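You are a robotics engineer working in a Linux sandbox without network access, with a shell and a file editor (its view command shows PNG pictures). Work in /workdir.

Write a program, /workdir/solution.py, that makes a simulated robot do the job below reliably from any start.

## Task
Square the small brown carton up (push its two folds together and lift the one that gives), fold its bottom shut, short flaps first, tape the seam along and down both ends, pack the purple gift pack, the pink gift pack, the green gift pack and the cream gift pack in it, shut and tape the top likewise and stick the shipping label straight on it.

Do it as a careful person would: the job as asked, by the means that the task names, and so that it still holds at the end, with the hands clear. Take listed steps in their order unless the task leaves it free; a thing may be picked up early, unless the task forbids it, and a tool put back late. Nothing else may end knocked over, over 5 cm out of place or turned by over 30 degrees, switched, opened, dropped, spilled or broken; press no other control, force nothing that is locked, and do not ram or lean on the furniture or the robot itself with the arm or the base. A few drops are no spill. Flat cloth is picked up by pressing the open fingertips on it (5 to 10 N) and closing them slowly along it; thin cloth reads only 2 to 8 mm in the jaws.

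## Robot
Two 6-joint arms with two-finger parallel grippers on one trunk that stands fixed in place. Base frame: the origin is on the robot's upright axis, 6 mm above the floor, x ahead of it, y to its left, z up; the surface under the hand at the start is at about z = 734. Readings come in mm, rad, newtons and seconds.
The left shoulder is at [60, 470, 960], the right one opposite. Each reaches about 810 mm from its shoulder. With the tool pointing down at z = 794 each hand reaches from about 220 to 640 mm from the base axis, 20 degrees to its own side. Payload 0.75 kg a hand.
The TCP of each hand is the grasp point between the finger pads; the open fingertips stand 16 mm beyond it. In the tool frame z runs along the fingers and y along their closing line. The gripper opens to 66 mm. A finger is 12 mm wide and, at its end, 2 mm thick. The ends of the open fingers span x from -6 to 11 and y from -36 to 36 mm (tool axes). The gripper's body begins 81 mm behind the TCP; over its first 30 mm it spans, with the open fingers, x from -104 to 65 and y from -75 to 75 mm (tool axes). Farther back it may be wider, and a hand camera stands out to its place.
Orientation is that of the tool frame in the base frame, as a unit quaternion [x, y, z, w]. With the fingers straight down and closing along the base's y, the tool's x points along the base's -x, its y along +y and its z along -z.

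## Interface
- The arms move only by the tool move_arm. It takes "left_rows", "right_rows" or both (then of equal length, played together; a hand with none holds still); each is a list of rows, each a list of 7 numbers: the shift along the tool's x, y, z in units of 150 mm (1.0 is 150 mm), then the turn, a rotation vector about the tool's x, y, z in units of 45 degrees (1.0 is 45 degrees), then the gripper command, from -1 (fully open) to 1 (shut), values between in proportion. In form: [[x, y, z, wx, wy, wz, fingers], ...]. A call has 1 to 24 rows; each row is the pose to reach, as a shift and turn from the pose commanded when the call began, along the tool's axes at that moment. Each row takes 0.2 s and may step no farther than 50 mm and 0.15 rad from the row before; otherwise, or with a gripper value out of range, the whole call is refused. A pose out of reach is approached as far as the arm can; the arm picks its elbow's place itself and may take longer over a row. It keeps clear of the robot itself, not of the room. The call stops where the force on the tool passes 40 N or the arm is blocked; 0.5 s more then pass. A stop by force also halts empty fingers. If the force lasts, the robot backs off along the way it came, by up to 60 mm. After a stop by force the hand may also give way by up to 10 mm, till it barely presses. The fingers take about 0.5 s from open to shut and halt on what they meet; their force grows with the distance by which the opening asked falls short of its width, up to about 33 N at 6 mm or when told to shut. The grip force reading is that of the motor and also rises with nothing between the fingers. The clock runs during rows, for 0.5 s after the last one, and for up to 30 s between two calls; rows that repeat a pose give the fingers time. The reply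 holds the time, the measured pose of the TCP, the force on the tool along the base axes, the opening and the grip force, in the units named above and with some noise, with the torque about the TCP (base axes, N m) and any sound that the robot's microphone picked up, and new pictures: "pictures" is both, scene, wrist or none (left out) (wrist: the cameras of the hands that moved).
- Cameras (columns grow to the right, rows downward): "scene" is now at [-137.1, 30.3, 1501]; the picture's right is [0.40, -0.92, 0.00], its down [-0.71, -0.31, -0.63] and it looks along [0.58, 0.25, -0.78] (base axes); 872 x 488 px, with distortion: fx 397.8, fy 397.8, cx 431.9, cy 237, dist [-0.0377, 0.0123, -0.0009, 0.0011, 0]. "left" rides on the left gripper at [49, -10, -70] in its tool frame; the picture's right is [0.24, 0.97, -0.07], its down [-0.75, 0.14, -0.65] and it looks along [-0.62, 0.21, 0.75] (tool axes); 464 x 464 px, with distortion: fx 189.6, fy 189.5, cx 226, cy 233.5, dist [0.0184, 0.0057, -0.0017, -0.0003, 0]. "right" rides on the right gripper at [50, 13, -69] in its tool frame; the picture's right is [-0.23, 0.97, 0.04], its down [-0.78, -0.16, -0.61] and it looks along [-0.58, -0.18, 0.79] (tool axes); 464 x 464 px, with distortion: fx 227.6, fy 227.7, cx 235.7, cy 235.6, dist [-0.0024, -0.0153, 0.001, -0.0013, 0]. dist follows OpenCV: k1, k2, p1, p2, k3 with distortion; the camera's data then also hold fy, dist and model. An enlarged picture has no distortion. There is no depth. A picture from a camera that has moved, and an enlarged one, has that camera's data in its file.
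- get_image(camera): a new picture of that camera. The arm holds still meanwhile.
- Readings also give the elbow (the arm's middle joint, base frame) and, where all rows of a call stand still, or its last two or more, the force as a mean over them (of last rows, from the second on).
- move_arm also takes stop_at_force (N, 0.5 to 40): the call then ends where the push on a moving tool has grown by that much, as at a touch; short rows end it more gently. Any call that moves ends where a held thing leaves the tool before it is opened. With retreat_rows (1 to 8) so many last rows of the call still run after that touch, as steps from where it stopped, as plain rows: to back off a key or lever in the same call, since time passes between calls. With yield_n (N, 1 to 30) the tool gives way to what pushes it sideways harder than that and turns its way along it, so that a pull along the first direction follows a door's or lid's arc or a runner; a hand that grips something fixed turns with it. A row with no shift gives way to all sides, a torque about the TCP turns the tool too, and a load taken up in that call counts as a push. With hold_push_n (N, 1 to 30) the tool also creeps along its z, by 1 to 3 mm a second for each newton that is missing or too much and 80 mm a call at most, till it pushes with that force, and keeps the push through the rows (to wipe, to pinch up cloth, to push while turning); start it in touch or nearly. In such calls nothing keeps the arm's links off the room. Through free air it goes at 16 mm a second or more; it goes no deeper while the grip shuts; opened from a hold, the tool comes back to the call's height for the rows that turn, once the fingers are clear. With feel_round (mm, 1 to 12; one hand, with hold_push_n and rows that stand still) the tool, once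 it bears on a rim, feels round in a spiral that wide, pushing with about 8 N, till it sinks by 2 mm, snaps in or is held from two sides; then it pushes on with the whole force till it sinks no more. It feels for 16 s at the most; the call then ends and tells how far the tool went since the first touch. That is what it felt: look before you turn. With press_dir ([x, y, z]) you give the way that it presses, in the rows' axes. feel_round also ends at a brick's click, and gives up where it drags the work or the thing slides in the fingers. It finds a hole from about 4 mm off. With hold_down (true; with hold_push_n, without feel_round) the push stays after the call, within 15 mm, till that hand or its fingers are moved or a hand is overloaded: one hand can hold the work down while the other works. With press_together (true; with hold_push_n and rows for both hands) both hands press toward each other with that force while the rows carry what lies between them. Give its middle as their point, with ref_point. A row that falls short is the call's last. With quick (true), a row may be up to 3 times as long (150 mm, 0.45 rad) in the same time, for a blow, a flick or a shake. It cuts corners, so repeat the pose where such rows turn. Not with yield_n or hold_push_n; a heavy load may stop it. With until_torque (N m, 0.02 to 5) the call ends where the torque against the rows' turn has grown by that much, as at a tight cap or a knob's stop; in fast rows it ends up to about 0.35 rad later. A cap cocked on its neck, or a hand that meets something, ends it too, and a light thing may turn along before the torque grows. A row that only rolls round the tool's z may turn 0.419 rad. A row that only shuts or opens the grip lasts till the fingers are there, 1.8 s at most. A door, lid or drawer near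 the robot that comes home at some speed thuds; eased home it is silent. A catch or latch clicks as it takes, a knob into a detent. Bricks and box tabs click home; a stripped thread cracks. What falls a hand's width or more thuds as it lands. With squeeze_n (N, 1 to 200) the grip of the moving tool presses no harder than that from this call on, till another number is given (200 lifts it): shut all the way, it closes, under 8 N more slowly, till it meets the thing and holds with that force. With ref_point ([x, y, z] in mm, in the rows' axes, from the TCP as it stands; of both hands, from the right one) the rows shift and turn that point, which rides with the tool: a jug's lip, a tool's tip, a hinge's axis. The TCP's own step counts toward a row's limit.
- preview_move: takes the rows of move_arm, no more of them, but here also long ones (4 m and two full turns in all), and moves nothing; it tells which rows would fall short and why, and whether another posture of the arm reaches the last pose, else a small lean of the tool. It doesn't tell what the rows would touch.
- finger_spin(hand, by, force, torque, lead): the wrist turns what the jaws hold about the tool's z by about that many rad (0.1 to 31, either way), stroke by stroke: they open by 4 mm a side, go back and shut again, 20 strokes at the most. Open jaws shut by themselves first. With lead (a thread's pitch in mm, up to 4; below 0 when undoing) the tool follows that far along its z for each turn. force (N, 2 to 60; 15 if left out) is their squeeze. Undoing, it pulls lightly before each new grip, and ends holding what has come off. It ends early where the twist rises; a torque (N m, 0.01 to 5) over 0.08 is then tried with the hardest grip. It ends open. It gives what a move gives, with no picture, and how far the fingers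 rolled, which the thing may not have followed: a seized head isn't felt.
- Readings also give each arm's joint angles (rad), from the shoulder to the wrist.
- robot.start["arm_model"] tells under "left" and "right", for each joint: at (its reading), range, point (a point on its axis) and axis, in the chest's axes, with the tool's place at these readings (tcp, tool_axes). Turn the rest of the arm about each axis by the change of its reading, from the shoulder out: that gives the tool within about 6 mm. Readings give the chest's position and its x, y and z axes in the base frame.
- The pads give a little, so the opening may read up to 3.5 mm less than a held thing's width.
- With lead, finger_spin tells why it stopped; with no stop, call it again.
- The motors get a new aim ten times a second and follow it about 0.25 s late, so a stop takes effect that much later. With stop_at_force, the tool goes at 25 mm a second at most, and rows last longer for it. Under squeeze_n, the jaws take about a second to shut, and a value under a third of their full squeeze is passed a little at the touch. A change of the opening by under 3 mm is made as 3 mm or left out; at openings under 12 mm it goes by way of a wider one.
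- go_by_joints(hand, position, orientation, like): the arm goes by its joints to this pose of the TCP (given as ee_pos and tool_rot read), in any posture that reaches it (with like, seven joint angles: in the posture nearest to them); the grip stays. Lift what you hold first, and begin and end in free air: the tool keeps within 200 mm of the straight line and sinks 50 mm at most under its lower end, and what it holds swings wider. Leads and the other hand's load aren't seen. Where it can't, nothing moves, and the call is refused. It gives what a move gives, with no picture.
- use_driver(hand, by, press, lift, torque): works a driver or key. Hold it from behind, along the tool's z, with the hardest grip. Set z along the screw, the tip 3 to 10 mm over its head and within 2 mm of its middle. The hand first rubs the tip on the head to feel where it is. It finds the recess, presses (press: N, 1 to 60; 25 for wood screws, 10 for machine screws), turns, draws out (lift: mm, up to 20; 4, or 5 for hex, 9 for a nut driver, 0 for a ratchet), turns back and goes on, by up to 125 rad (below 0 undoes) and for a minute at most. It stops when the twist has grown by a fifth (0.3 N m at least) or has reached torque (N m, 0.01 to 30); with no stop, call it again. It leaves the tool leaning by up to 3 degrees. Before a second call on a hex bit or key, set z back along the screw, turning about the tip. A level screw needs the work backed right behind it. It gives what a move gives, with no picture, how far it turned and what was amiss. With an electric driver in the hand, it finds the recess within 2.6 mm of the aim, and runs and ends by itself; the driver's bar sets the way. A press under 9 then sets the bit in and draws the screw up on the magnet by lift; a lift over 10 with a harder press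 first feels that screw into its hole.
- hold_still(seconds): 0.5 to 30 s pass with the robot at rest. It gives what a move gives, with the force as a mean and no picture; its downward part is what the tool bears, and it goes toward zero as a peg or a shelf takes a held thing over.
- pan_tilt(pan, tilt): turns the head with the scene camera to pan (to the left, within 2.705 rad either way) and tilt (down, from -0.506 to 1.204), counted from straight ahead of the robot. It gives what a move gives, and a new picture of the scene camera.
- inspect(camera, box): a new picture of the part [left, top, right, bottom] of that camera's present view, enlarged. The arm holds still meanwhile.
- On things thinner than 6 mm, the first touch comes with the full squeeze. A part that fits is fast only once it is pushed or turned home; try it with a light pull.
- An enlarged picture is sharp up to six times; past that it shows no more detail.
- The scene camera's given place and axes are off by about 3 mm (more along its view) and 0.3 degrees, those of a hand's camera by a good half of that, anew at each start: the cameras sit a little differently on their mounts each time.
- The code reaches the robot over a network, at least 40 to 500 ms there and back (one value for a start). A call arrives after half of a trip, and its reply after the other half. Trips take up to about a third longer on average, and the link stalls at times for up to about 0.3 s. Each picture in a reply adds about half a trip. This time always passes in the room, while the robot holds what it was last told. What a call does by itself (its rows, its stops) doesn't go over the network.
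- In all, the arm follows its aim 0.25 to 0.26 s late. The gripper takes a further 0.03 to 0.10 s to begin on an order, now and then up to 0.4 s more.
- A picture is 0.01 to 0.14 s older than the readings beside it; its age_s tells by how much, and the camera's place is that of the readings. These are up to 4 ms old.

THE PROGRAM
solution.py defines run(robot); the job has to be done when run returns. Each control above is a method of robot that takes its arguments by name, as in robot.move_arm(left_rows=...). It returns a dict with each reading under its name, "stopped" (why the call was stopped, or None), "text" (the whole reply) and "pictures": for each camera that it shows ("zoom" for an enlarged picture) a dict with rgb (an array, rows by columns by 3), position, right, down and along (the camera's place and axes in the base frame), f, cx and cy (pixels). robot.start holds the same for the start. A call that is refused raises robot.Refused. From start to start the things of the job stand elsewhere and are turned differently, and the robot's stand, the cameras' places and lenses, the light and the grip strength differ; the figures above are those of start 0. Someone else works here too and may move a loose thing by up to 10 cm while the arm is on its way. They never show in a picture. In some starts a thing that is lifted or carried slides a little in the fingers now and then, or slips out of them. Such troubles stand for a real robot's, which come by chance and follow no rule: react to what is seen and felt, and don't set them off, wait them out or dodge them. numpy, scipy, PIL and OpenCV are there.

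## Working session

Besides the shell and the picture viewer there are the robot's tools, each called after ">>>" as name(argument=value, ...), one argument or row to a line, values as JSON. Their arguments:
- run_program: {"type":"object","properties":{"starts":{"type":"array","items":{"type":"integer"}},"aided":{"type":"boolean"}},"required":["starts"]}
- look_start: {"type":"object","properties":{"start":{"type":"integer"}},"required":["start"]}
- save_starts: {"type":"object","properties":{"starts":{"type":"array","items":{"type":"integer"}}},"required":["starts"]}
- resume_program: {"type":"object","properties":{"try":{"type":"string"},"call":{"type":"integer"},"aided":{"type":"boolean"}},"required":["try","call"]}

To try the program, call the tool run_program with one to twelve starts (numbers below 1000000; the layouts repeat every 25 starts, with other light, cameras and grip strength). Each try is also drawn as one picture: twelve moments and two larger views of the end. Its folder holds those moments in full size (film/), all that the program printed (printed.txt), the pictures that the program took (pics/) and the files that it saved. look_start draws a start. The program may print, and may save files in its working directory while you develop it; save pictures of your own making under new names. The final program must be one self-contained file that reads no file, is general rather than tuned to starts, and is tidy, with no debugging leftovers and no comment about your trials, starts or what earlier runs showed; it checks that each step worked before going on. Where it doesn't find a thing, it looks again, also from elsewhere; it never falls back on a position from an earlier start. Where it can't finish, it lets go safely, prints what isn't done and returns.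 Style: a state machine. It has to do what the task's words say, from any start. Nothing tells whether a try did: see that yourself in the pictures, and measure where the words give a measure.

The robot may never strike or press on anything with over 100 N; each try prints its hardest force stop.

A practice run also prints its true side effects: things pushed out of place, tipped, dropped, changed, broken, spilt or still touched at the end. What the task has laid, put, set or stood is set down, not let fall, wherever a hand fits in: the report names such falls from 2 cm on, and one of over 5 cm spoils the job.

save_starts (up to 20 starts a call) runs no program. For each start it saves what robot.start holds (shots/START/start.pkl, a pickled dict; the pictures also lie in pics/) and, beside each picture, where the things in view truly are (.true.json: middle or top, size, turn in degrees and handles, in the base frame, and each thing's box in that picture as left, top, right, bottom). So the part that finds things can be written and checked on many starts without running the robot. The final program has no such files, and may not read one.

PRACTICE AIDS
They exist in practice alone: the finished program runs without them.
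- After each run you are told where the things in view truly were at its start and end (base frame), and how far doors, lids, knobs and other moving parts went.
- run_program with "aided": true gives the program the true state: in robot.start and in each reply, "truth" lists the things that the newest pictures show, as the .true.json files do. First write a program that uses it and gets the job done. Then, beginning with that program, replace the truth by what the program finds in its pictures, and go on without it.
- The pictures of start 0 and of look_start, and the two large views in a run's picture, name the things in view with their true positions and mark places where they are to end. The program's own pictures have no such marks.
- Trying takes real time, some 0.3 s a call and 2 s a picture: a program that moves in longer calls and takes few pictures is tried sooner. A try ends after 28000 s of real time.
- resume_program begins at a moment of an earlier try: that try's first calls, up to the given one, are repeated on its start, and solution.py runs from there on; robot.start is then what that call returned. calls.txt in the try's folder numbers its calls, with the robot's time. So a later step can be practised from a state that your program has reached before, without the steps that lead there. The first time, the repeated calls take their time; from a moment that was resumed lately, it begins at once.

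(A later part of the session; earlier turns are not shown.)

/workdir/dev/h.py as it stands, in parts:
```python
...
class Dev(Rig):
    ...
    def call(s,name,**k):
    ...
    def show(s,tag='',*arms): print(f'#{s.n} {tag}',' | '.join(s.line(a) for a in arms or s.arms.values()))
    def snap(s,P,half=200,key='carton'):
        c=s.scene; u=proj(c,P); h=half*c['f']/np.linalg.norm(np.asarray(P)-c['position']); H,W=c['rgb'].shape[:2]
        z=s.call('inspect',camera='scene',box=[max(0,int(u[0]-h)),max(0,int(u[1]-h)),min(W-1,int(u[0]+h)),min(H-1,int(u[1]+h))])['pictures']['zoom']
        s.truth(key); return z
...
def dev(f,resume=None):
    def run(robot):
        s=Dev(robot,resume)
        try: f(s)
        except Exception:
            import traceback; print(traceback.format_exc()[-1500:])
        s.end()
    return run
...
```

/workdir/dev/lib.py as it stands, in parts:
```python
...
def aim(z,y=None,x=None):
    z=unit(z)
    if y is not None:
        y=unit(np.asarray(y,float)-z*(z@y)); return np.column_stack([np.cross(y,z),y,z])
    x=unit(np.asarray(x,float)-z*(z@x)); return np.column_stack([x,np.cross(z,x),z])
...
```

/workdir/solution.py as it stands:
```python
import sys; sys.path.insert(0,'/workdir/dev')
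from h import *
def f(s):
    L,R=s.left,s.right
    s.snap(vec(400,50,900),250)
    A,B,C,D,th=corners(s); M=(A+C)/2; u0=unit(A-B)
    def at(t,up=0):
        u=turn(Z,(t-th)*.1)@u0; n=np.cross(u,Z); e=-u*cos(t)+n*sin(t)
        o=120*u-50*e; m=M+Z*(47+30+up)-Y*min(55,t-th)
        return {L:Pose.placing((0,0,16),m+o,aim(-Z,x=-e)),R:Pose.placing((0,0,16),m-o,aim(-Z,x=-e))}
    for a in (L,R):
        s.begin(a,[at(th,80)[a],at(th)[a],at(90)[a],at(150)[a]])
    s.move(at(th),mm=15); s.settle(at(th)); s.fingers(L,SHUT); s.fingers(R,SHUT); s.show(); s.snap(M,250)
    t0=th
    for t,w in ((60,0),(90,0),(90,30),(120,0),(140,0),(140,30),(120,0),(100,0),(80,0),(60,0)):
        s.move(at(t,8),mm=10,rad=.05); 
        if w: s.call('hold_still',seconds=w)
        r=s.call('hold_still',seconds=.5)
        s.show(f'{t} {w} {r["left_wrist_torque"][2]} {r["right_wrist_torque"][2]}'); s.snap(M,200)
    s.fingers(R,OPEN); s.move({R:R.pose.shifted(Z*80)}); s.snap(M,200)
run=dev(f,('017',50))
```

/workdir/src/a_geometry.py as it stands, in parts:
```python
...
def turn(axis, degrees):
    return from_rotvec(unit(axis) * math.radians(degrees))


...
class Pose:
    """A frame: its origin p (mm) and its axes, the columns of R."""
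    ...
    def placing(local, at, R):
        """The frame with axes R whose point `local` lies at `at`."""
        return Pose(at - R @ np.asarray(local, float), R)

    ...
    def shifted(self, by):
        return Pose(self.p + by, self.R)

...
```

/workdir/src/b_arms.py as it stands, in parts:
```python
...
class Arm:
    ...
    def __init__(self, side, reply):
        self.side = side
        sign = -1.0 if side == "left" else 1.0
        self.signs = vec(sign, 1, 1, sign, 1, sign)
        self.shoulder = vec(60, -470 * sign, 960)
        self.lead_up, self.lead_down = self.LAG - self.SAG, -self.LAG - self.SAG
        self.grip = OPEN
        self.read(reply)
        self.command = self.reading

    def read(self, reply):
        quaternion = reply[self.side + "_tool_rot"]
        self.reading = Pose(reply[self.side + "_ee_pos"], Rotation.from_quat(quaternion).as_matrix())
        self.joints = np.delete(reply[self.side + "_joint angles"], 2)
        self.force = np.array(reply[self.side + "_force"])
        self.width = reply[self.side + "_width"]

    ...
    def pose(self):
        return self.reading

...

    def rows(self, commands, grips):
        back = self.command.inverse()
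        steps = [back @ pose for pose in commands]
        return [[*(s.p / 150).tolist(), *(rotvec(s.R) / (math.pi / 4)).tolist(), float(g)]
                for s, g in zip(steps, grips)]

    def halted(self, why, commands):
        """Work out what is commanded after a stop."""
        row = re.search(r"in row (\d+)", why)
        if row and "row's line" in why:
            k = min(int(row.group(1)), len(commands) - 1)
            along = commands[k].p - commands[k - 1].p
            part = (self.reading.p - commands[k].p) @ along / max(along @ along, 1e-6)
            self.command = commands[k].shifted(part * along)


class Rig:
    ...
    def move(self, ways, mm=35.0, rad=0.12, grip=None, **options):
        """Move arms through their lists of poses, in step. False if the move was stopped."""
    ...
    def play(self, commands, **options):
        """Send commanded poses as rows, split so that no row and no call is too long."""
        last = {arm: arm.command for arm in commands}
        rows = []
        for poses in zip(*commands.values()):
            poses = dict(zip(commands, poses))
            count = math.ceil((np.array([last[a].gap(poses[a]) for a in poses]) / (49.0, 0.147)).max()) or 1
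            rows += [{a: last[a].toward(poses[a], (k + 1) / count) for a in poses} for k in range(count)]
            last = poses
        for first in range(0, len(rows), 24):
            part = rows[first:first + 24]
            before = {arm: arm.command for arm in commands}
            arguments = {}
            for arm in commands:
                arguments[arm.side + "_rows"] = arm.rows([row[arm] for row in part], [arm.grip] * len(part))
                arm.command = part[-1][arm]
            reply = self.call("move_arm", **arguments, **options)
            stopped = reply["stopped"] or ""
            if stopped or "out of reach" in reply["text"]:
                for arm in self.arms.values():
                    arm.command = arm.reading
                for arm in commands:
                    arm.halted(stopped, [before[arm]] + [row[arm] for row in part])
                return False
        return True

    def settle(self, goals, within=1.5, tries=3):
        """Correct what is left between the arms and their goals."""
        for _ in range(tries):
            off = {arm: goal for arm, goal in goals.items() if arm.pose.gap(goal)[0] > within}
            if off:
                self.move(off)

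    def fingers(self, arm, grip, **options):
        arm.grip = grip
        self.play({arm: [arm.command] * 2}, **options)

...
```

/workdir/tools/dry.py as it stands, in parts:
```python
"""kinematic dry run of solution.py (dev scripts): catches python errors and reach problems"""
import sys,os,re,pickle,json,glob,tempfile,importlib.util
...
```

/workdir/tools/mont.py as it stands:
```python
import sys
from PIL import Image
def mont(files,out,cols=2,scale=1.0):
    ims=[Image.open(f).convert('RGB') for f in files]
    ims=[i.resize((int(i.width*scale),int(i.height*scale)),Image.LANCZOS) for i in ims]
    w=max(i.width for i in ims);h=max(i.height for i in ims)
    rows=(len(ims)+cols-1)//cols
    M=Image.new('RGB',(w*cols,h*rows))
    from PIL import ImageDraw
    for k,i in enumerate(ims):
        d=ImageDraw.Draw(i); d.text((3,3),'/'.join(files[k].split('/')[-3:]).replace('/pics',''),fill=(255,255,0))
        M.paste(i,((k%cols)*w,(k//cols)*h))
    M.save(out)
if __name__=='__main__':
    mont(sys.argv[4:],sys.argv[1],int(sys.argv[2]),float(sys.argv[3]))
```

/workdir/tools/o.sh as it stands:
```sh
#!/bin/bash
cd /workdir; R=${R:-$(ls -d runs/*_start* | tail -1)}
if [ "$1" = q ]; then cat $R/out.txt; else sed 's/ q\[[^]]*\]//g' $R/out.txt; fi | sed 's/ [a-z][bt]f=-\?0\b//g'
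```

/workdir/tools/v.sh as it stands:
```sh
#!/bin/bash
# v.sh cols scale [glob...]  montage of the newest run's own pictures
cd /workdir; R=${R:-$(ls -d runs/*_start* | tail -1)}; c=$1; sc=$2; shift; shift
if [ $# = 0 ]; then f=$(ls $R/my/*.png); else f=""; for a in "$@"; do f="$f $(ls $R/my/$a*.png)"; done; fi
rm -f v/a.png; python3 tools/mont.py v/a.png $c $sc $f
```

```bash
cd /workdir && tools/o.sh ; tools/v.sh 5 0.35
```

```text
#51 TRUTH [ [335,136,872] yaw -98.0 tilt 90] bw=151 ftf=1 rw=29
#59  l p[362,219,965] e[-5,-3,-16] F[-2,-3,2] w11.8 | r p[370,-109,964] e[2,-1,-23] F[6,8,0] w12.6
#60 TRUTH [ [355,130,874] yaw -88.0 tilt 92] bbf=2 bw=178 ftf=1 rbf=-2 rw=2
#61   !! ['stopped in row 10 (left hand): the arm was blocked; the commanded pose is now the measured one']
#62 60 0 -0.33 -0.36 l p[331,186,963] e[0,0,0] F[0,-4,2] w11.8 | r p[407,-133,963] e[0,0,0] F[5,2,2] w11.8
#63 TRUTH [ [339,96,873] yaw -76.0 tilt 93] bbf=2 btf=1 bw=178 fbf=1 ftf=1 lbf=-1 rbf=-2 rw=2
#64   !! ['stopped in row 7 (left hand): the arm was blocked; the commanded pose is now the measured one']
#65 90 0 -0.34 -0.34 l p[319,165,966] e[0,0,0] F[0,-3,0] w11.5 | r p[424,-144,967] e[0,0,0] F[7,4,2] w11.8
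#66 TRUTH [ [335,78,876] yaw -71.0 tilt 93] bbf=2 btf=1 bw=178 fbf=2 ftf=1 lbf=-1 rbf=-2 rw=2
#67   !! ['stopped in row 7 (left hand): the arm was blocked; the commanded pose is now the measured one']
#69 90 30 -0.51 -0.48 l p[307,148,969] e[-1,0,0] F[-2,-3,1] w11.5 | r p[433,-152,969] e[0,0,0] F[2,0,-1] w11.8
#70 TRUTH [ [327,63,879] yaw -66.0 tilt 93] bbf=2 btf=1 bw=178 fbf=2 ftf=1 lbf=-2 rbf=-2 rw=2
#71   !! ['stopped in row 7 (left hand): the arm was blocked; the commanded pose is now the measured one']
#72 120 0 -0.38 -0.36 l p[296,134,971] e[0,0,0] F[0,-2,0] w11.8 | r p[445,-156,969] e[0,0,0] F[7,4,1] w11.8
#73 TRUTH [ [322,51,880] yaw -62.0 tilt 94] bbf=2 btf=1 bw=178 fbf=2 lbf=-2 ltf=-1 lw=2 rbf=-2 rw=2
#74   !! ['stopped in row 7 (left hand): the arm was blocked; the commanded pose is now the measured one']
#75 140 0 -0.46 -0.47 l p[287,119,972] e[0,0,-1] F[0,-6,3] w11.8 | r p[453,-161,971] e[0,0,0] F[4,3,-2] w11.8
#76 TRUTH [ [317,38,882] yaw -59.0 tilt 94] bbf=2 bw=178 fbf=2 lbf=-2 ltf=-1 lw=2 rbf=-2 rw=2
#77   !! ['stopped in row 7 (left hand): the arm was blocked; the commanded pose is now the measured one']
#79 140 30 -0.6 -0.62 l p[278,107,974] e[-1,-1,0] F[0,-5,1] w11.5 | r p[458,-163,971] e[0,0,0] F[3,4,0] w11.8
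#80 TRUTH [ [311,29,883] yaw -56.0 tilt 94] bbf=2 bw=178 fbf=2 lbf=-2 ltf=-1 lw=2 rbf=-2 rw=2
#81   !! ['stopped in row 7 (right hand): the arm was blocked; the commanded pose is now the measured one']
#82 120 0 -0.53 -0.51 l p[270,98,975] e[0,0,0] F[-4,-1,-2] w11.8 | r p[461,-164,971] e[0,0,0] F[6,5,1] w12.2
#83 TRUTH [ [306,22,884] yaw -53.0 tilt 94] bbf=2 bw=178 fbf=2 lbf=-2 ltf=-1 lw=2 rbf=-2 rw=2
#84   !! ['stopped in row 6 (right hand): the arm was blocked; the commanded pose is now the measured one']
#85 100 0 -0.47 -0.45 l p[267,95,975] e[0,0,0] F[-3,-1,0] w11.8 | r p[460,-164,970] e[0,0,0] F[-1,-1,-2] w12.2
#86 TRUTH [ [302,20,884] yaw -53.0 tilt 94] bbf=2 bw=178 fbf=2 lbf=-2 ltf=-1 lw=2 rbf=-2 rw=2
#87   !! ['stopped in row 6 (right hand): the arm was blocked; the commanded pose is now the measured one']
#88 80 0 -0.63 -0.62 l p[266,103,974] e[-1,-1,0] F[-5,2,-3] w11.8 | r p[452,-162,968] e[0,0,0] F[-5,-1,-3] w12.6
#89 TRUTH [ [300,27,883] yaw -54.0 tilt 94] bbf=2 bw=178 fbf=2 lbf=-2 ltf=-1 lw=2 rbf=-2 rw=2
#90   !! ['stopped in row 10 (right hand): the arm was blocked; the commanded pose is now the measured one']
#91 60 0 -0.69 -0.72 l p[298,147,970] e[0,0,0] F[-6,1,-2] w12.6 | r p[428,-150,968] e[0,0,0] F[-1,0,-2] w12.6
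#92 TRUTH [ [318,65,879] yaw -66.0 tilt 93] bbf=2 btf=1 bw=178 fbf=2 ftf=1 lbf=-2 rbf=-2 rw=2
#95 TRUTH [ [345,79,879] yaw -44.0 tilt 99] bbf=1 bw=178 fbf=-4 ftf=1 lbf=4 ltf=-1 lw=2 rbf=-1 rtf=-1 rw=2
```

View /workdir/v/a.png

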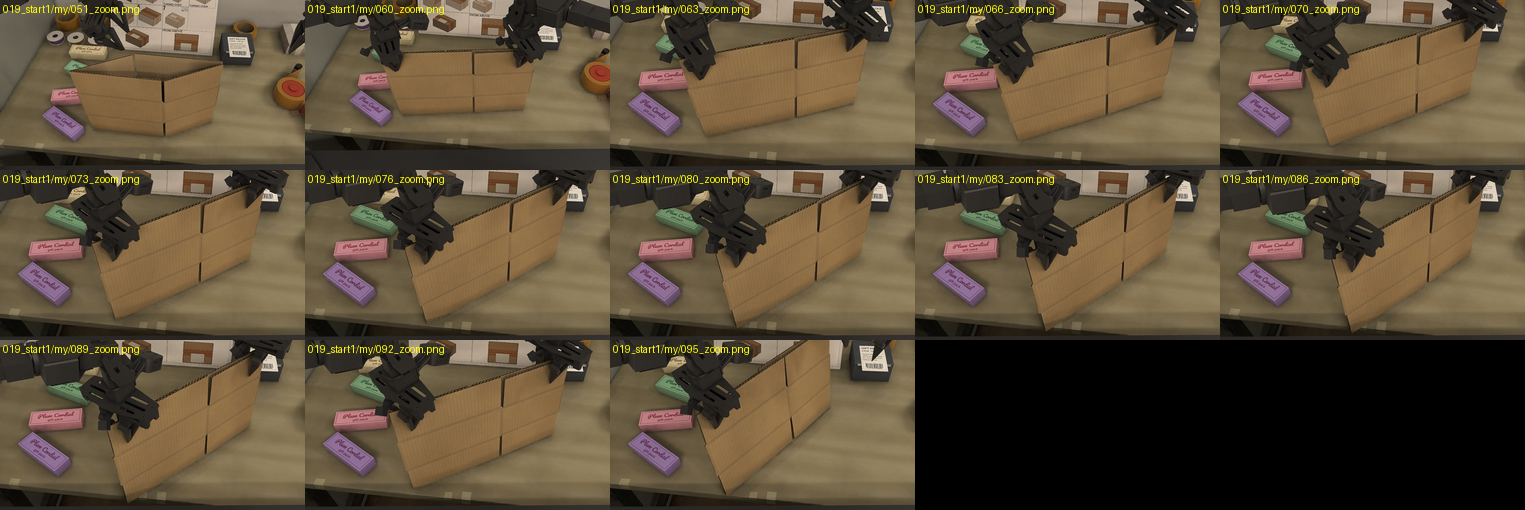

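```bash
cd /workdir && python3 - <<'E'
t=open('solution.py').read()
t=t.replace("o=120*u-50*e","o=120*u-20*e").replace("    s.move(at(th),mm=15); s.settle(at(th));","    s.move(at(th,70),grip=-.1); s.settle(at(th,70)); s.move(at(th),mm=15);")
t=t.replace("        s.move(at(t,8),mm=10,rad=.05); \n","        if not s.move(at(t,8),mm=10,rad=.05): s.show(); s.snap(M,200); break\n")
open('solution.py','w').write(t)
E
python3 tools/dry.py
```

```text
dry ok
```

>>> resume_program(
  try="017_start1",
  call=50,
  aided=true,
)

```text
start 1: the program ran to its end; ended at 194 s after 46 calls; force stops 0; side effects: order carton left bottom is still touched; picture: runs/020_start1/film.png
truly, at the start (base frame, mm): small brown carton middle [378.0, 60.0, 737.0], turned -99.0 degrees; purple gift pack middle [364.0, 347.0, 752.0], turned -127.0 degrees; small brown carton inside top [334.0, 67.0, 824.0], turned -99.0 degrees; pink gift pack middle [479.0, 327.0, 752.0], turned -82.0 degrees; green gift pack middle [597.0, 325.0, 752.0], turned -115.0 degrees; cream gift pack middle [710.0, 328.0, 752.0], turned -96.0 degrees; shipping label middle [672.0, -265.0, 811.0], turned -93.0 degrees; small brown carton back wall middle [352.0, -108.0, 747.0], turned to 178.0 degrees (shut 90.0, open 0.0); small brown carton back bottom flap middle [260.0, -94.0, 747.0], turned to 0.0 degrees (shut 90.0, open 0.0); small brown carton back top flap middle [445.0, -122.0, 747.0], turned to 0.0 degrees (shut 90.0, open 0.0); small brown carton left wall middle [383.0, 95.0, 744.0], turned to 2.0 degrees (shut 90.0, open 0.0); small brown carton front bottom flap middle [285.0, 74.0, 737.0], turned to 0.0 degrees (shut 90.0, open 0.0); small brown carton front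 top flap middle [471.0, 46.0, 737.0], turned to 0.0 degrees (shut 90.0, open 0.0); small brown carton left bottom flap middle [294.0, 108.0, 744.0], turned to 0.0 degrees (shut 90.0, open 0.0); small brown carton left top flap middle [472.0, 81.0, 744.0], turned to 0.0 degrees (shut 90.0, open 0.0); red tape gun middle [443.0, -438.0, 765.0], turned 4.0 degrees
truly, at the end (base frame, mm): small brown carton middle [269.0, 73.0, 882.0], turned -100.0 degrees; purple gift pack middle [364.0, 348.0, 752.0], turned -126.0 degrees; small brown carton inside top [355.0, 57.0, 925.0], turned -100.0 degrees; pink gift pack middle [479.0, 340.0, 752.0], turned -85.0 degrees; green gift pack middle [597.0, 325.0, 752.0], turned -115.0 degrees; cream gift pack middle [710.0, 328.0, 752.0], turned -96.0 degrees; shipping label middle [672.0, -265.0, 811.0], turned -93.0 degrees; small brown carton left bottom flap middle [367.0, 148.0, 973.0], turned to -4.1 degrees (shut 90.0, open 0.0); small brown carton left wall middle [364.0, 148.0, 883.0], turned to 68.0 degrees (shut 90.0, open 0.0); small brown carton right bottom flap middle [324.0, -94.0, 964.0], turned to 1.3 degrees (shut 90.0, open 0.0); small brown carton back bottom flap middle [420.0, -20.0, 970.0], turned to -1.5 degrees (shut 90.0, open 0.0); small brown carton front bottom flap middle [269.0, 70.0, 976.0], turned to -1.5 degrees (shut 90.0, open 0.0); small brown carton right wall middle [322.0, -91.0, 875.0], turned to 68.0 degrees (shut 90.0, open 0.0); small brown carton left top flap middle [363.0, 153.0, 793.0], turned to -1.3 degrees (shut 90.0, open 0.0); small brown carton back wall middle [417.0, -16.0, 876.0], turned to 112.0 degrees (shut 90.0, open 0.0); small brown carton front top flap middle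 [268.0, 77.0, 788.0], turned to 1.3 degrees (shut 90.0, open 0.0)
truly, parts that move: small brown carton back wall turns from 90 (shut) to 0 (open) degrees: 178 at the start, 45 to 178 on the way, 112 at the end; small brown carton back bottom flap turns from 90 (shut) to 0 (open) degrees: 0 at the start, -2.3 to 0 on the way, -1.5 at the end; small brown carton back top flap turns from 90 (shut) to 0 (open) degrees: 0 at the start, -0.2 to 1.5 on the way, 1.5 at the end; small brown carton left wall turns from 90 (shut) to 0 (open) degrees: 2 at the start, 2 to 135 on the way, 68 at the end; small brown carton front bottom flap turns from 90 (shut) to 0 (open) degrees: 0 at the start, -2 to 0 on the way, -1.5 at the end; small brown carton front top flap turns from 90 (shut) to 0 (open) degrees: 0 at the start, 0 to 1.4 on the way, 1.3 at the end; small brown carton left bottom flap turns from 90 (shut) to 0 (open) degrees: 0 at the start, -6.4 to 0 on the way, -4.1 at the end; small brown carton left top flap turns from 90 (shut) to 0 (open) degrees: 0 at the start, -1.4 to 0 on the way, -1.3 at the end
```

```bash
cd /workdir && tools/o.sh ; tools/v.sh 5 0.35
```

```text
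#51 TRUTH [ [335,136,872] yaw -98.0 tilt 90] bw=151 ftf=1 rw=29
#60  l p[375,195,957] e[-1,-2,-1] F[1,-1,1] w2.2 | r p[355,-82,958] e[-2,0,-3] F[1,2,5] w2.6
#61 TRUTH [ [323,137,874] yaw -96.0 tilt 91] bbf=-2 bw=149 fbf=-1 ftf=1 lbf=-1 rbf=-1 rw=31
#63 60 0 -0.19 -0.06 l p[357,158,963] e[-2,3,-7] F[-4,6,-2] w2.2 | r p[372,-106,961] e[0,3,-22] F[5,7,0] w2.2
#64 TRUTH [ [281,72,882] yaw -92.0 tilt 92] bbf=-2 bw=121 fbf=-1 lbf=-2 ltf=-1 lw=59 rbf=2 rtf=-1 rw=59
#66 90 0 -0.17 -0.08 l p[348,122,964] e[-2,1,-6] F[-5,6,-1] w2.2 | r p[381,-122,966] e[0,-1,-22] F[5,6,0] w2.2
#67 TRUTH [ [263,-6,889] yaw -90.0 tilt 95] bbf=-2 bw=90 fbf=-1 lbf=-2 ltf=-1 lw=90 rbf=2 rtf=-1 rw=90
#70 90 30 -0.18 0.04 l p[349,123,963] e[-2,-1,-19] F[6,-6,0] w2.2 | r p[381,-120,970] e[0,-2,-25] F[2,0,-4] w2.2
#71 TRUTH [ [265,-6,889] yaw -90.0 tilt 94] bbf=-2 bw=90 fbf=-1 lbf=-1 ltf=-1 lw=90 rbf=2 rtf=-1 rw=90
#73 120 0 -0.17 -0.07 l p[342,111,974] e[-3,2,-14] F[-5,4,-4] w2.2 | r p[386,-109,965] e[2,-3,-6] F[-5,-7,-2] w2.6
#74 TRUTH [ [275,-55,896] yaw -86.0 tilt 98] bbf=-2 bw=62 fbf=-2 ftf=1 lbf=-6 ltf=-1 lw=118 rbf=7 rtf=-1 rw=118
#76 140 0 -0.53 -0.39 l p[343,104,964] e[-7,0,-7] F[-7,5,-2] w3.0 | r p[386,-104,972] e[4,-5,-9] F[-2,-7,-3] w2.6
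#77 TRUTH [ [298,-82,895] yaw -84.0 tilt 96] bbf=-2 bw=45 fbf=-2 ftf=1 lbf=-2 ltf=-1 lw=135 rbf=5 rtf=-1 rw=135
#80 140 30 -0.5 -0.41 l p[344,104,964] e[-10,-1,-25] F[-2,-2,-3] w3.0 | r p[388,-104,973] e[7,-7,-11] F[6,-1,2] w3.0
#81 TRUTH [ [299,-82,894] yaw -84.0 tilt 96] bbf=-2 bw=45 fbf=-2 lbf=-2 ltf=-1 lw=135 rbf=5 rtf=-1 rw=135
#83 120 0 -0.1 0.03 l p[349,115,964] e[-1,-1,-22] F[3,-6,-1] w2.2 | r p[381,-105,962] e[0,0,-21] F[7,8,1] w2.2
#84 TRUTH [ [278,-53,889] yaw -89.0 tilt 97] bbf=-1 bw=58 fbf=-2 ftf=1 lbf=-4 ltf=-1 lw=122 rbf=5 rtf=-1 rw=122
#86 100 0 -0.11 0.1 l p[348,120,967] e[-1,-1,-20] F[5,-7,-1] w2.2 | r p[384,-115,964] e[0,3,-22] F[7,7,-2] w2.2
#87 TRUTH [ [268,-21,889] yaw -89.0 tilt 94] bbf=-1 btf=2 bw=80 fbf=-2 lbf=-4 ltf=-1 lw=100 rbf=4 rtf=-1 rw=100
#89 80 0 -0.05 0.04 l p[352,131,968] e[0,-2,-19] F[3,-4,-2] w2.2 | r p[379,-120,966] e[0,0,-22] F[7,8,2] w2.2
#90 TRUTH [ [268,17,888] yaw -91.0 tilt 93] bbf=-1 bw=99 fbf=-2 lbf=-3 ltf=-1 lw=81 rbf=3 rtf=-1 rw=81
#92 60 0 -0.01 0.15 l p[359,158,966] e[-1,0,-18] F[6,-7,0] w2.2 | r p[371,-105,964] e[0,-2,-7] F[-6,-8,-2] w2.6
#93 TRUTH [ [281,70,884] yaw -93.0 tilt 92] bbf=-1 bw=119 fbf=-2 lbf=-3 ltf=-1 lw=61 rbf=3 rtf=-1 rw=61
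#96 TRUTH [ [269,73,882] yaw -100.0 tilt 91] bbf=-2 bw=112 fbf=-2 ftf=1 lbf=-4 ltf=-1 lw=68 rbf=1 rw=68
```

View /workdir/v/a.png

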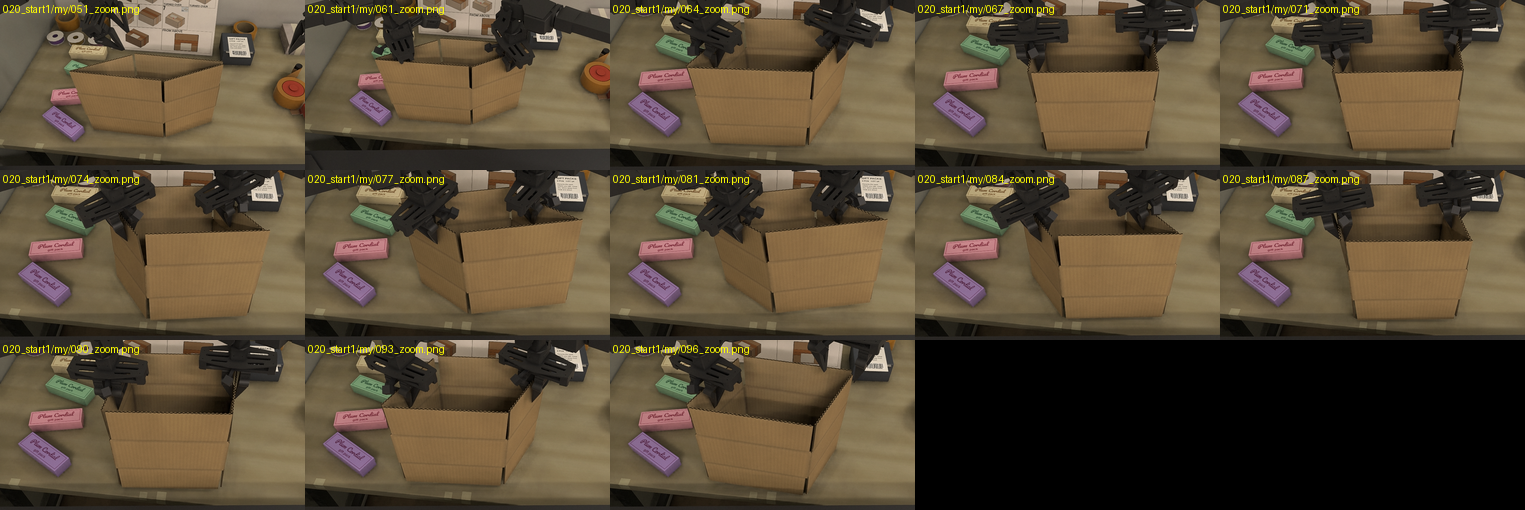

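```bash
cd /workdir
cat > solution.py <<'E'
import sys; sys.path.insert(0,'/workdir/dev')
from h import *
def f(s):
    L,R=s.left,s.right
    M=vec(385,0,872); u=Y; n=X
    def at(up): 
        m=M+Z*(77+up); o=120*u-20*n
        return {L:Pose.placing((0,0,16),m+o,aim(-Z,x=-n)),R:Pose.placing((0,0,16),m-o,aim(-Z,x=-n))}
    s.move(at(5),mm=10,rad=.05); s.move(at(-8),mm=5)
    s.fingers(R,0); s.move({R:R.pose.shifted(Z*80)}); s.snap(M,200)
    w=s.T['small brown carton right wall']; W=vec(*w['centre']); l=vec(*s.T['small brown carton left wall']['centre']); print(W,l)
    H=M-120*u+Z*47
    def P(ph,r=60,H=H,t=None):
        t=max(0,50-ph*.5) if t is None else t
        return Pose.placing((0,0,16),H+r*(u*sin(ph)+Z*cos(ph))+4*(-u*cos(ph)+Z*sin(ph)),aim(-Z*cos(t)+u*sin(t),x=-u))
    H0=vec(W[0],W[1],H[2])
    s.move({R:[P(-30,H=H0).shifted(Z*90),P(-30,H=H0),P(0,H=H0)]},grip=0)
    for top in (45,90,120,150):
        s.move({R:[P(a) for a in range(top-45,top+1,15)]},mm=10); s.show(str(top)); s.snap(M,200)
        s.move({R:[P(a) for a in range(top,max(top-80,-10),-15)]},mm=10); s.snap(M,200)
    s.call('hold_still',seconds=30); s.snap(M,200)
run=dev(f,('020',87))
E
python3 tools/dry.py
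```

```text
dry ok
```

>>> resume_program(
  try="020_start1",
  call=87,
  aided=true,
)

```text
start 1: the program ran to its end; ended at 256 s after 24 calls; force stops 1, the hardest at 40 N; side effects: order carton left bottom is still touched; order carton back bottom is still touched; order carton right bottom is still touched; picture: runs/021_start1/film.png
truly, at the start (base frame, mm): small brown carton middle [378.0, 60.0, 737.0], turned -99.0 degrees; purple gift pack middle [364.0, 347.0, 752.0], turned -127.0 degrees; small brown carton inside top [334.0, 67.0, 824.0], turned -99.0 degrees; pink gift pack middle [479.0, 327.0, 752.0], turned -82.0 degrees; green gift pack middle [597.0, 325.0, 752.0], turned -115.0 degrees; cream gift pack middle [710.0, 328.0, 752.0], turned -96.0 degrees; shipping label middle [672.0, -265.0, 811.0], turned -93.0 degrees; small brown carton back wall middle [352.0, -108.0, 747.0], turned to 178.0 degrees (shut 90.0, open 0.0); small brown carton back bottom flap middle [260.0, -94.0, 747.0], turned to 0.0 degrees (shut 90.0, open 0.0); small brown carton back top flap middle [445.0, -122.0, 747.0], turned to 0.0 degrees (shut 90.0, open 0.0); small brown carton left wall middle [383.0, 95.0, 744.0], turned to 2.0 degrees (shut 90.0, open 0.0); small brown carton front bottom flap middle [285.0, 74.0, 737.0], turned to 0.0 degrees (shut 90.0, open 0.0); small brown carton front top flap middle [471.0, 46.0, 737.0], turned to 0.0 degrees (shut 90.0, open 0.0); small brown carton left bottom flap middle [294.0, 108.0, 744.0], turned to 0.0 degrees (shut 90.0, open 0.0); small brown carton left top flap middle [472.0, 81.0, 744.0], turned to 0.0 degrees (shut 90.0, open 0.0); red tape gun middle [443.0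, -438.0, 765.0], turned 4.0 degrees
truly, at the end (base frame, mm): small brown carton middle [249.0, -27.0, 874.0], turned -111.0 degrees; purple gift pack middle [364.0, 348.0, 752.0], turned -126.0 degrees; small brown carton inside top [330.0, -59.0, 917.0], turned -111.0 degrees; pink gift pack middle [479.0, 340.0, 752.0], turned -85.0 degrees; green gift pack middle [597.0, 325.0, 752.0], turned -115.0 degrees; cream gift pack middle [710.0, 328.0, 752.0], turned -96.0 degrees; shipping label middle [672.0, -265.0, 811.0], turned -93.0 degrees; small brown carton left bottom flap middle [371.0, 121.0, 966.0], turned to -3.3 degrees (shut 90.0, open 0.0); small brown carton left wall middle [371.0, 121.0, 876.0], turned to 134.8 degrees (shut 90.0, open 0.0); small brown carton back bottom flap middle [408.0, 39.0, 968.0], turned to 0.5 degrees (shut 90.0, open 0.0); small brown carton right bottom flap middle [285.0, -104.0, 961.0], turned to 6.8 degrees (shut 90.0, open 0.0); small brown carton right wall middle [286.0, -107.0, 872.0], turned to 134.8 degrees (shut 90.0, open 0.0); small brown carton back wall middle [408.0, 41.0, 874.0], turned to 45.2 degrees (shut 90.0, open 0.0); small brown carton front bottom flap middle [247.0, -28.0, 967.0], turned to -3.5 degrees (shut 90.0, open 0.0); small brown carton left top flap middle [370.0, 124.0, 787.0], turned to -1.4 degrees (shut 90.0, open 0.0); small brown carton right top flap middle [286.0, -105.0, 782.0], turned to -1.3 degrees (shut 90.0, open 0.0)
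truly, parts that move: small brown carton back wall turns from 90 (shut) to 0 (open) degrees: 178 at the start, 45 to 178 on the way, 45.2 at the end; small brown carton back bottom flap turns from 90 (shut) to 0 (open) degrees: 0 at the start, -2.3 to 1.6 on the way, 0.5 at the end; small brown carton back top flap turns from 90 (shut) to 0 (open) degrees: 0 at the start, -0.2 to 9.6 on the way, 5.7 at the end; small brown carton left wall turns from 90 (shut) to 0 (open) degrees: 2 at the start, 2 to 135 on the way, 134.8 at the end; small brown carton front bottom flap turns from 90 (shut) to 0 (open) degrees: 0 at the start, -11.5 to 0 on the way, -3.5 at the end; small brown carton front top flap turns from 90 (shut) to 0 (open) degrees: 0 at the start, 0 to 1.4 on the way, 1.3 at the end; small brown carton left bottom flap turns from 90 (shut) to 0 (open) degrees: 0 at the start, -6.1 to 0 on the way, -3.3 at the end; small brown carton left top flap turns from 90 (shut) to 0 (open) degrees: 0 at the start, -3.5 to 0 on the way, -1.4 at the end
```

```bash
cd /workdir && tools/o.sh ; tools/v.sh 5 0.35
```

```text
#92 TRUTH [ [299,-42,875] yaw -86.0 tilt 92] bbf=-1 btf=10 bw=68 fbf=-2 lbf=-2 ltf=-2 lw=112 rbf=1 rw=112
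[ 387. -125.  873.] [368. 117. 873.]
#94 45 l p[365,118,958] e[-2,-4,-8] F[1,-4,6] w2.2 | r p[379,-89,967] e[-6,-3,-8] F[-6,-7,-1] w32.6
#95 TRUTH [ [254,-36,875] yaw -107.0 tilt 91] bbf=-1 bw=49 fbf=-1 lbf=-2 ltf=-3 lw=131 rbf=3 rtf=-1 rw=131
#97 TRUTH [ [254,-36,874] yaw -107.0 tilt 91] btf=7 bw=49 fbf=-1 lbf=-3 ltf=-3 lw=131 rbf=1 rw=131
#98 90 l p[365,119,957] e[-2,-3,-9] F[0,0,3] w2.2 | r p[377,-69,936] e[-7,-9,0] F[-5,-15,7] w32.9
#99 TRUTH [ [244,-28,872] yaw -112.0 tilt 90] bw=45 fbf=-10 lbf=-1 ltf=-4 lw=135 rbf=15 rtf=-1 rw=135
#101 TRUTH [ [252,-32,872] yaw -109.0 tilt 90] btf=6 bw=46 fbf=-1 lbf=-2 ltf=-2 lw=134 rbf=3 rw=134
#102 120 l p[367,121,957] e[0,-1,-9] F[1,2,1] w2.2 | r p[382,-70,937] e[-5,-3,23] F[2,-6,30] w33.3
#103 TRUTH [ [249,-29,872] yaw -111.0 tilt 90] bbf=1 bw=45 fbf=-12 lbf=-1 ltf=-2 lw=135 rbf=17 rtf=-1 rw=135
#105 TRUTH [ [258,-33,872] yaw -106.0 tilt 90] bbf=-1 bw=50 fbf=-2 lbf=-2 ltf=-2 lw=130 rbf=5 rtf=-1 rw=130
#106 150 l p[369,123,959] e[2,1,-7] F[2,2,7] w2.2 | r p[386,-73,923] e[-2,15,27] F[9,14,33] w32.9
#107 TRUTH [ [250,-25,873] yaw -111.0 tilt 90] bbf=2 bw=45 fbf=-9 lbf=-2 ltf=-1 lw=135 rbf=14 rtf=-1 rw=135
#108   !! ['stopped in row 6 (right hand): the force on the tool passed its limit at 40 N (the readings are from after the stop); the commanded pose is now the measured one']
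#109 TRUTH [ [249,-27,874] yaw -111.0 tilt 91] bw=45 fbf=-4 lbf=-3 ltf=-1 lw=135 rbf=7 rtf=-1 rw=135
#111 TRUTH [ [249,-27,874] yaw -111.0 tilt 91] bw=45 fbf=-4 lbf=-3 ltf=-1 lw=135 rbf=7 rtf=-1 rw=135
```

View /workdir/v/a.png

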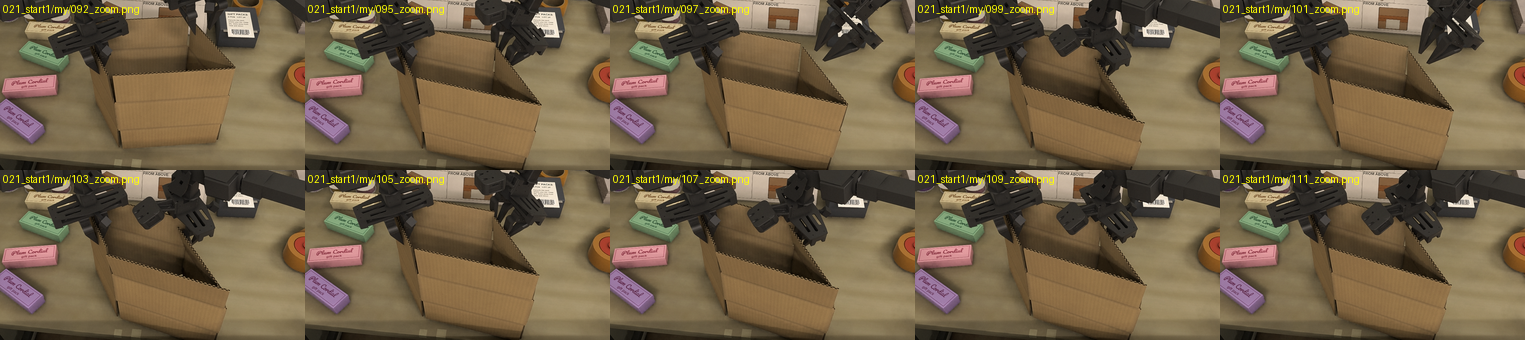

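```bash
cd /workdir && python3 - <<'E'
p='src/b_arms.py'; t=open(p).read()
old=t[t.index("            before = {arm: arm.command for arm in commands}"):t.index("        return True\n\n    def settle")]
new='''            arguments = {arm.side + "_rows": arm.rows([row[arm] for row in part]) for arm in commands}
            reply = self.call("move_arm", **arguments, **options)
            if reply["stopped"] or "out of reach" in reply["text"]:
                for arm in self.arms.values():
                    arm.halted(reply["stopped"] or "", [arm.command] + [row[arm] for row in part if arm in row])
                return False
            for arm in commands:
                arm.command = part[-1][arm]
'''
t=t.replace(old,new)
t=t.replace('''    def rows(self, commands, grips):''','''    def rows(self, commands):''').replace('''float(g)]
                for s, g in zip(steps, grips)]''','''float(self.grip)] for s in steps]''')
t=t.replace('''        if row and "row's line" in why:''','''        self.command = self.reading
        if row and "row's line" in why and len(commands) > 1:''')
open(p,'w').write(t)
t=open('solution.py').read()
t=t.replace("P(0,H=H0)]},grip=0)","P(0,H=H0)]},grip=-1)").replace("P(-30,H=H0).shifted(Z*90)","P(-30,H=H0).shifted(Z*70)")
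open('solution.py','w').write(t)
E
grep -h "row's line" runs/*/full.txt | head -2 | cut -c1-400; sed -i "s/('020',87)/('020',86)/" solution.py; python3 tools/dry.py
```

```text
   !! ["stopped in row 7 (left hand): the force on the tool changed by as much as was asked; the commanded pose now lies on the row's line, as far along as the tool got"]
   !! ["stopped in row 4 (right hand): the force on the tool changed by as much as was asked; the commanded pose now lies on the row's line, as far along as the tool got"]
dry ok
```

>>> resume_program(
  try="020_start1",
  call=86,
  aided=true,
)

```text
start 1: the program ran to its end; ended at 252 s after 24 calls; force stops 0; side effects: order carton left bottom is still touched; order carton right bottom is still touched; picture: runs/022_start1/film.png
truly, at the start (base frame, mm): small brown carton middle [378.0, 60.0, 737.0], turned -99.0 degrees; purple gift pack middle [364.0, 347.0, 752.0], turned -127.0 degrees; small brown carton inside top [334.0, 67.0, 824.0], turned -99.0 degrees; pink gift pack middle [479.0, 327.0, 752.0], turned -82.0 degrees; green gift pack middle [597.0, 325.0, 752.0], turned -115.0 degrees; cream gift pack middle [710.0, 328.0, 752.0], turned -96.0 degrees; shipping label middle [672.0, -265.0, 811.0], turned -93.0 degrees; small brown carton back wall middle [352.0, -108.0, 747.0], turned to 178.0 degrees (shut 90.0, open 0.0); small brown carton back bottom flap middle [260.0, -94.0, 747.0], turned to 0.0 degrees (shut 90.0, open 0.0); small brown carton back top flap middle [445.0, -122.0, 747.0], turned to 0.0 degrees (shut 90.0, open 0.0); small brown carton left wall middle [383.0, 95.0, 744.0], turned to 2.0 degrees (shut 90.0, open 0.0); small brown carton front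 bottom flap middle [285.0, 74.0, 737.0], turned to 0.0 degrees (shut 90.0, open 0.0); small brown carton front top flap middle [471.0, 46.0, 737.0], turned to 0.0 degrees (shut 90.0, open 0.0); small brown carton left bottom flap middle [294.0, 108.0, 744.0], turned to 0.0 degrees (shut 90.0, open 0.0); small brown carton left top flap middle [472.0, 81.0, 744.0], turned to 0.0 degrees (shut 90.0, open 0.0); red tape gun middle [443.0, -438.0, 765.0], turned 4.0 degrees
truly, at the end (base frame, mm): small brown carton middle [295.0, -10.0, 873.0], turned -86.0 degrees; purple gift pack middle [364.0, 348.0, 752.0], turned -126.0 degrees; small brown carton inside top [382.0, -4.0, 917.0], turned -86.0 degrees; pink gift pack middle [479.0, 340.0, 752.0], turned -85.0 degrees; green gift pack middle [597.0, 325.0, 752.0], turned -115.0 degrees; cream gift pack middle [710.0, 328.0, 752.0], turned -96.0 degrees; shipping label middle [672.0, -265.0, 811.0], turned -93.0 degrees; small brown carton left bottom flap middle [374.0, 119.0, 963.0], turned to -3.2 degrees (shut 90.0, open 0.0); small brown carton right bottom flap middle [388.0, -83.0, 919.0], turned to 90.6 degrees (shut 90.0, open 0.0); small brown carton left wall middle [374.0, 117.0, 873.0], turned to 89.3 degrees (shut 90.0, open 0.0); small brown carton right wall middle [390.0, -126.0, 872.0], turned to 89.3 degrees (shut 90.0, open 0.0); small brown carton back bottom flap middle [470.0, 0.0, 966.0], turned to -1.4 degrees (shut 90.0, open 0.0); small brown carton front bottom flap middle [294.0, -10.0, 967.0], turned to -1.4 degrees (shut 90.0, open 0.0); small brown carton back wall middle [469.0, 0.0, 872.0], turned to 90.7 degrees (shut 90.0, open 0.0); small brown carton right top flap middle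 [390.0, -127.0, 782.0], turned to -1.4 degrees (shut 90.0, open 0.0); small brown carton left top flap middle [373.0, 118.0, 783.0], turned to -1.3 degrees (shut 90.0, open 0.0)
truly, parts that move: small brown carton back wall turns from 90 (shut) to 0 (open) degrees: 178 at the start, 45 to 178 on the way, 90.7 at the end; small brown carton back bottom flap turns from 90 (shut) to 0 (open) degrees: 0 at the start, -2.3 to 0 on the way, -1.4 at the end; small brown carton back top flap turns from 90 (shut) to 0 (open) degrees: 0 at the start, -0.2 to 9.8 on the way, 1.7 at the end; small brown carton left wall turns from 90 (shut) to 0 (open) degrees: 2 at the start, 2 to 91.5 on the way, 89.3 at the end; small brown carton front bottom flap turns from 90 (shut) to 0 (open) degrees: 0 at the start, -2 to 0 on the way, -1.4 at the end; small brown carton front top flap turns from 90 (shut) to 0 (open) degrees: 0 at the start, 0 to 1.4 on the way, 1.3 at the end; small brown carton left bottom flap turns from 90 (shut) to 0 (open) degrees: 0 at the start, -6.4 to 0 on the way, -3.2 at the end; small brown carton left top flap turns from 90 (shut) to 0 (open) degrees: 0 at the start, -1.3 to 0 on the way, -1.3 at the end
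```

```bash
cd /workdir && tools/o.sh ; tools/v.sh 5 0.35
```

```text
#91 TRUTH [ [291,-11,876] yaw -88.0 tilt 92] bbf=-1 bw=89 fbf=-2 ftf=1 lbf=-3 ltf=-1 lw=91 rbf=1 rw=91
[ 382. -129.  874.] [373. 115. 873.]
#93 45 l p[368,125,956] e[2,3,-10] F[1,3,1] w2.2 | r p[387,-95,970] e[2,-9,-5] F[-6,-10,0] w65.9
#94 TRUTH [ [293,-6,874] yaw -88.0 tilt 91] bbf=-1 bw=90 fbf=-2 lbf=-2 ltf=-1 lw=90 rbf=49 rtf=-1 rw=90
#96 TRUTH [ [291,-8,874] yaw -88.0 tilt 91] bbf=-1 bw=88 fbf=-2 lbf=-2 ltf=-1 lw=92 rbf=23 rtf=-1 rw=92
#97 90 l p[369,126,956] e[3,4,-11] F[2,0,1] w2.2 | r p[386,-63,934] e[1,-3,-1] F[-6,-10,3] w65.9
#98 TRUTH [ [296,-4,873] yaw -87.0 tilt 90] bbf=-1 bw=90 fbf=-2 lbf=-2 ltf=-1 lw=90 rbf=96 rtf=-1 rw=90
#100 TRUTH [ [294,-9,873] yaw -87.0 tilt 90] bbf=-1 bw=89 fbf=-2 lbf=-3 ltf=-1 lw=91 rbf=50 rtf=-1 rw=91
#101 120 l p[368,124,956] e[1,3,-11] F[2,-1,0] w2.2 | r p[387,-67,909] e[0,0,-5] F[3,5,5] w65.9
#102 TRUTH [ [296,-7,873] yaw -87.0 tilt 90] bbf=-1 btf=2 bw=90 fbf=-2 lbf=-2 lw=90 rbf=125 rtf=-1 rw=90
#104 TRUTH [ [294,-9,873] yaw -87.0 tilt 90] bbf=-1 bw=89 fbf=-2 lbf=-3 ltf=-1 lw=91 rbf=66 rtf=-1 rw=91
#105 150 l p[366,122,955] e[-1,0,-11] F[2,-3,-1] w2.2 | r p[382,-86,875] e[-6,2,-20] F[7,10,1] w65.9
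#106 TRUTH [ [295,-10,873] yaw -86.0 tilt 90] bbf=-1 bw=91 fbf=-2 ftf=1 lbf=-3 lw=89 rbf=159 rtf=-1 rw=89
#108 TRUTH [ [295,-10,873] yaw -86.0 tilt 90] bbf=-1 bw=91 fbf=-2 lbf=-3 ltf=-1 lw=89 rbf=91 rtf=-1 rw=89
#110 TRUTH [ [295,-10,873] yaw -86.0 tilt 90] bbf=-1 bw=91 fbf=-1 lbf=-3 ltf=-1 lw=89 rbf=91 rtf=-1 rw=89
```

View /workdir/v/a.png

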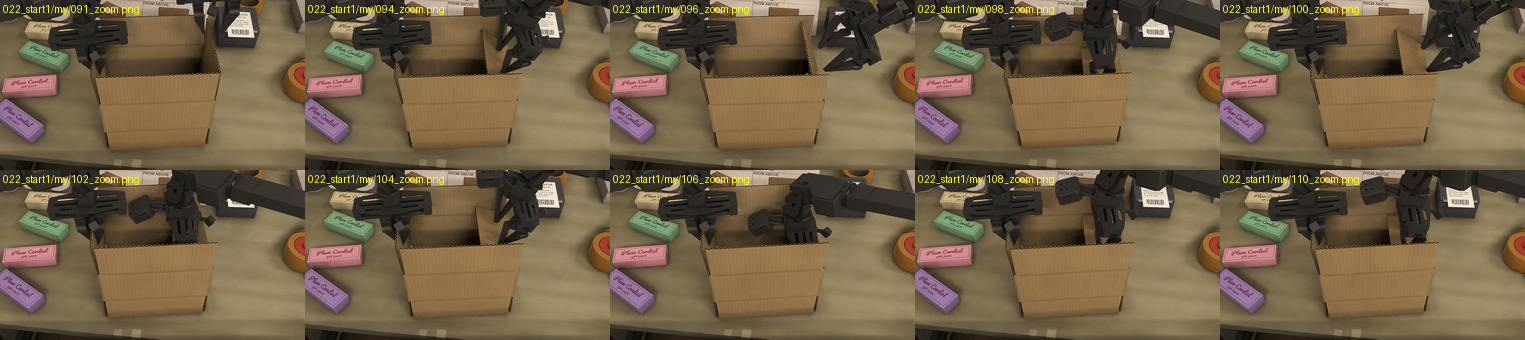

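```bash
cd /workdir && cat > solution.py <<'E'
import sys; sys.path.insert(0,'/workdir/dev')
from h import *
def f(s):
    L,R=s.left,s.right
    M=vec(382,-5,872); u=turn(Z,93.7)@X; n=np.cross(u,Z)
    s.move({R:R.pose.shifted(Z*120-Y*40)}); s.snap(M,200)
    g=Pose.placing((0,0,16),M-87*n-75*u+Z*85,aim(-Z,x=u))
    s.move({R:[g.shifted(Z*80),g]},mm=20); s.fingers(R,SHUT); s.fingers(L,OPEN); s.move({L:L.pose.shifted(Z*90)}); s.snap(M,200)
    H=M+122*u+Z*47; u=-u
    def P(ph,r=60,H=H,t=None):
        t=max(0,50-ph*.5) if t is None else t
        return Pose.placing((0,0,16),H+r*(u*sin(ph)+Z*cos(ph))+4*(-u*cos(ph)+Z*sin(ph)),aim(-Z*cos(t)+u*sin(t),x=u))
    s.move({L:[P(-20).shifted(Z*70),P(-20),P(0),P(30)]})
    for top,w in ((85,0),(85,0),(85,1),(85,2)):
        s.move({L:[P(a) for a in range(top-45,top+1,15)]},mm=10)
        for k in range(w): s.call('hold_still',seconds=30)
        s.show(str(top),L); s.snap(M,200)
        s.move({L:[P(a) for a in range(top,20,-15)]},mm=10); s.snap(M,200)
    s.move({L:L.pose.shifted(Z*100)})
    u=-n; H=M+88*n+Z*50+Y*50
    Q=lambda a:P(a,H=H,t=0,r=70)
    s.move({L:[Q(-30).shifted(Z*70),Q(-30),Q(-10)]})
    for a in (10,25,45,70,88):
        s.move({L:Q(a)},mm=8); s.show(str(a),L); s.snap(M,200)
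    s.move({L:[Q(60),Q(20)]}); s.snap(M,200)
run=dev(f,('022',110))
E
python3 tools/dry.py
```

```text
DRY #140 left limit [45,54,12,0,112,49]
DRY #141 left limit [47,56,12,0,113,50]
DRY #143 left limit [48,54,12,0,113,52]
DRY #151 left limit [47,54,12,0,113,50]
dry ok
```

```bash
cd /workdir && sed -i 's/M-87\*n-75\*u+Z\*85,aim(-Z,x=u))/M+87*n-75*u+Z*90,aim(-Z*cos(25)+u*sin(25),x=u))/; s/u=-n; H=M+88\*n+Z\*50+Y\*50/u=n; H=M-88*n+Z*50+Y*50/; s/t=0,r=70/t=15,r=70/' solution.py && python3 tools/dry.py
```

```text
DRY #140 left limit [69,22,71,-14,83,254]
DRY #141 left limit [66,24,69,-14,83,251]
DRY #143 left limit [64,25,67,-14,82,249]
DRY #145 left limit [62,27,67,-14,80,247]
DRY #147 left limit [60,29,69,-14,76,246]
DRY #149 left limit [60,31,71,-14,73,247]
DRY #151 left limit [66,23,69,-14,83,251]
dry ok
```

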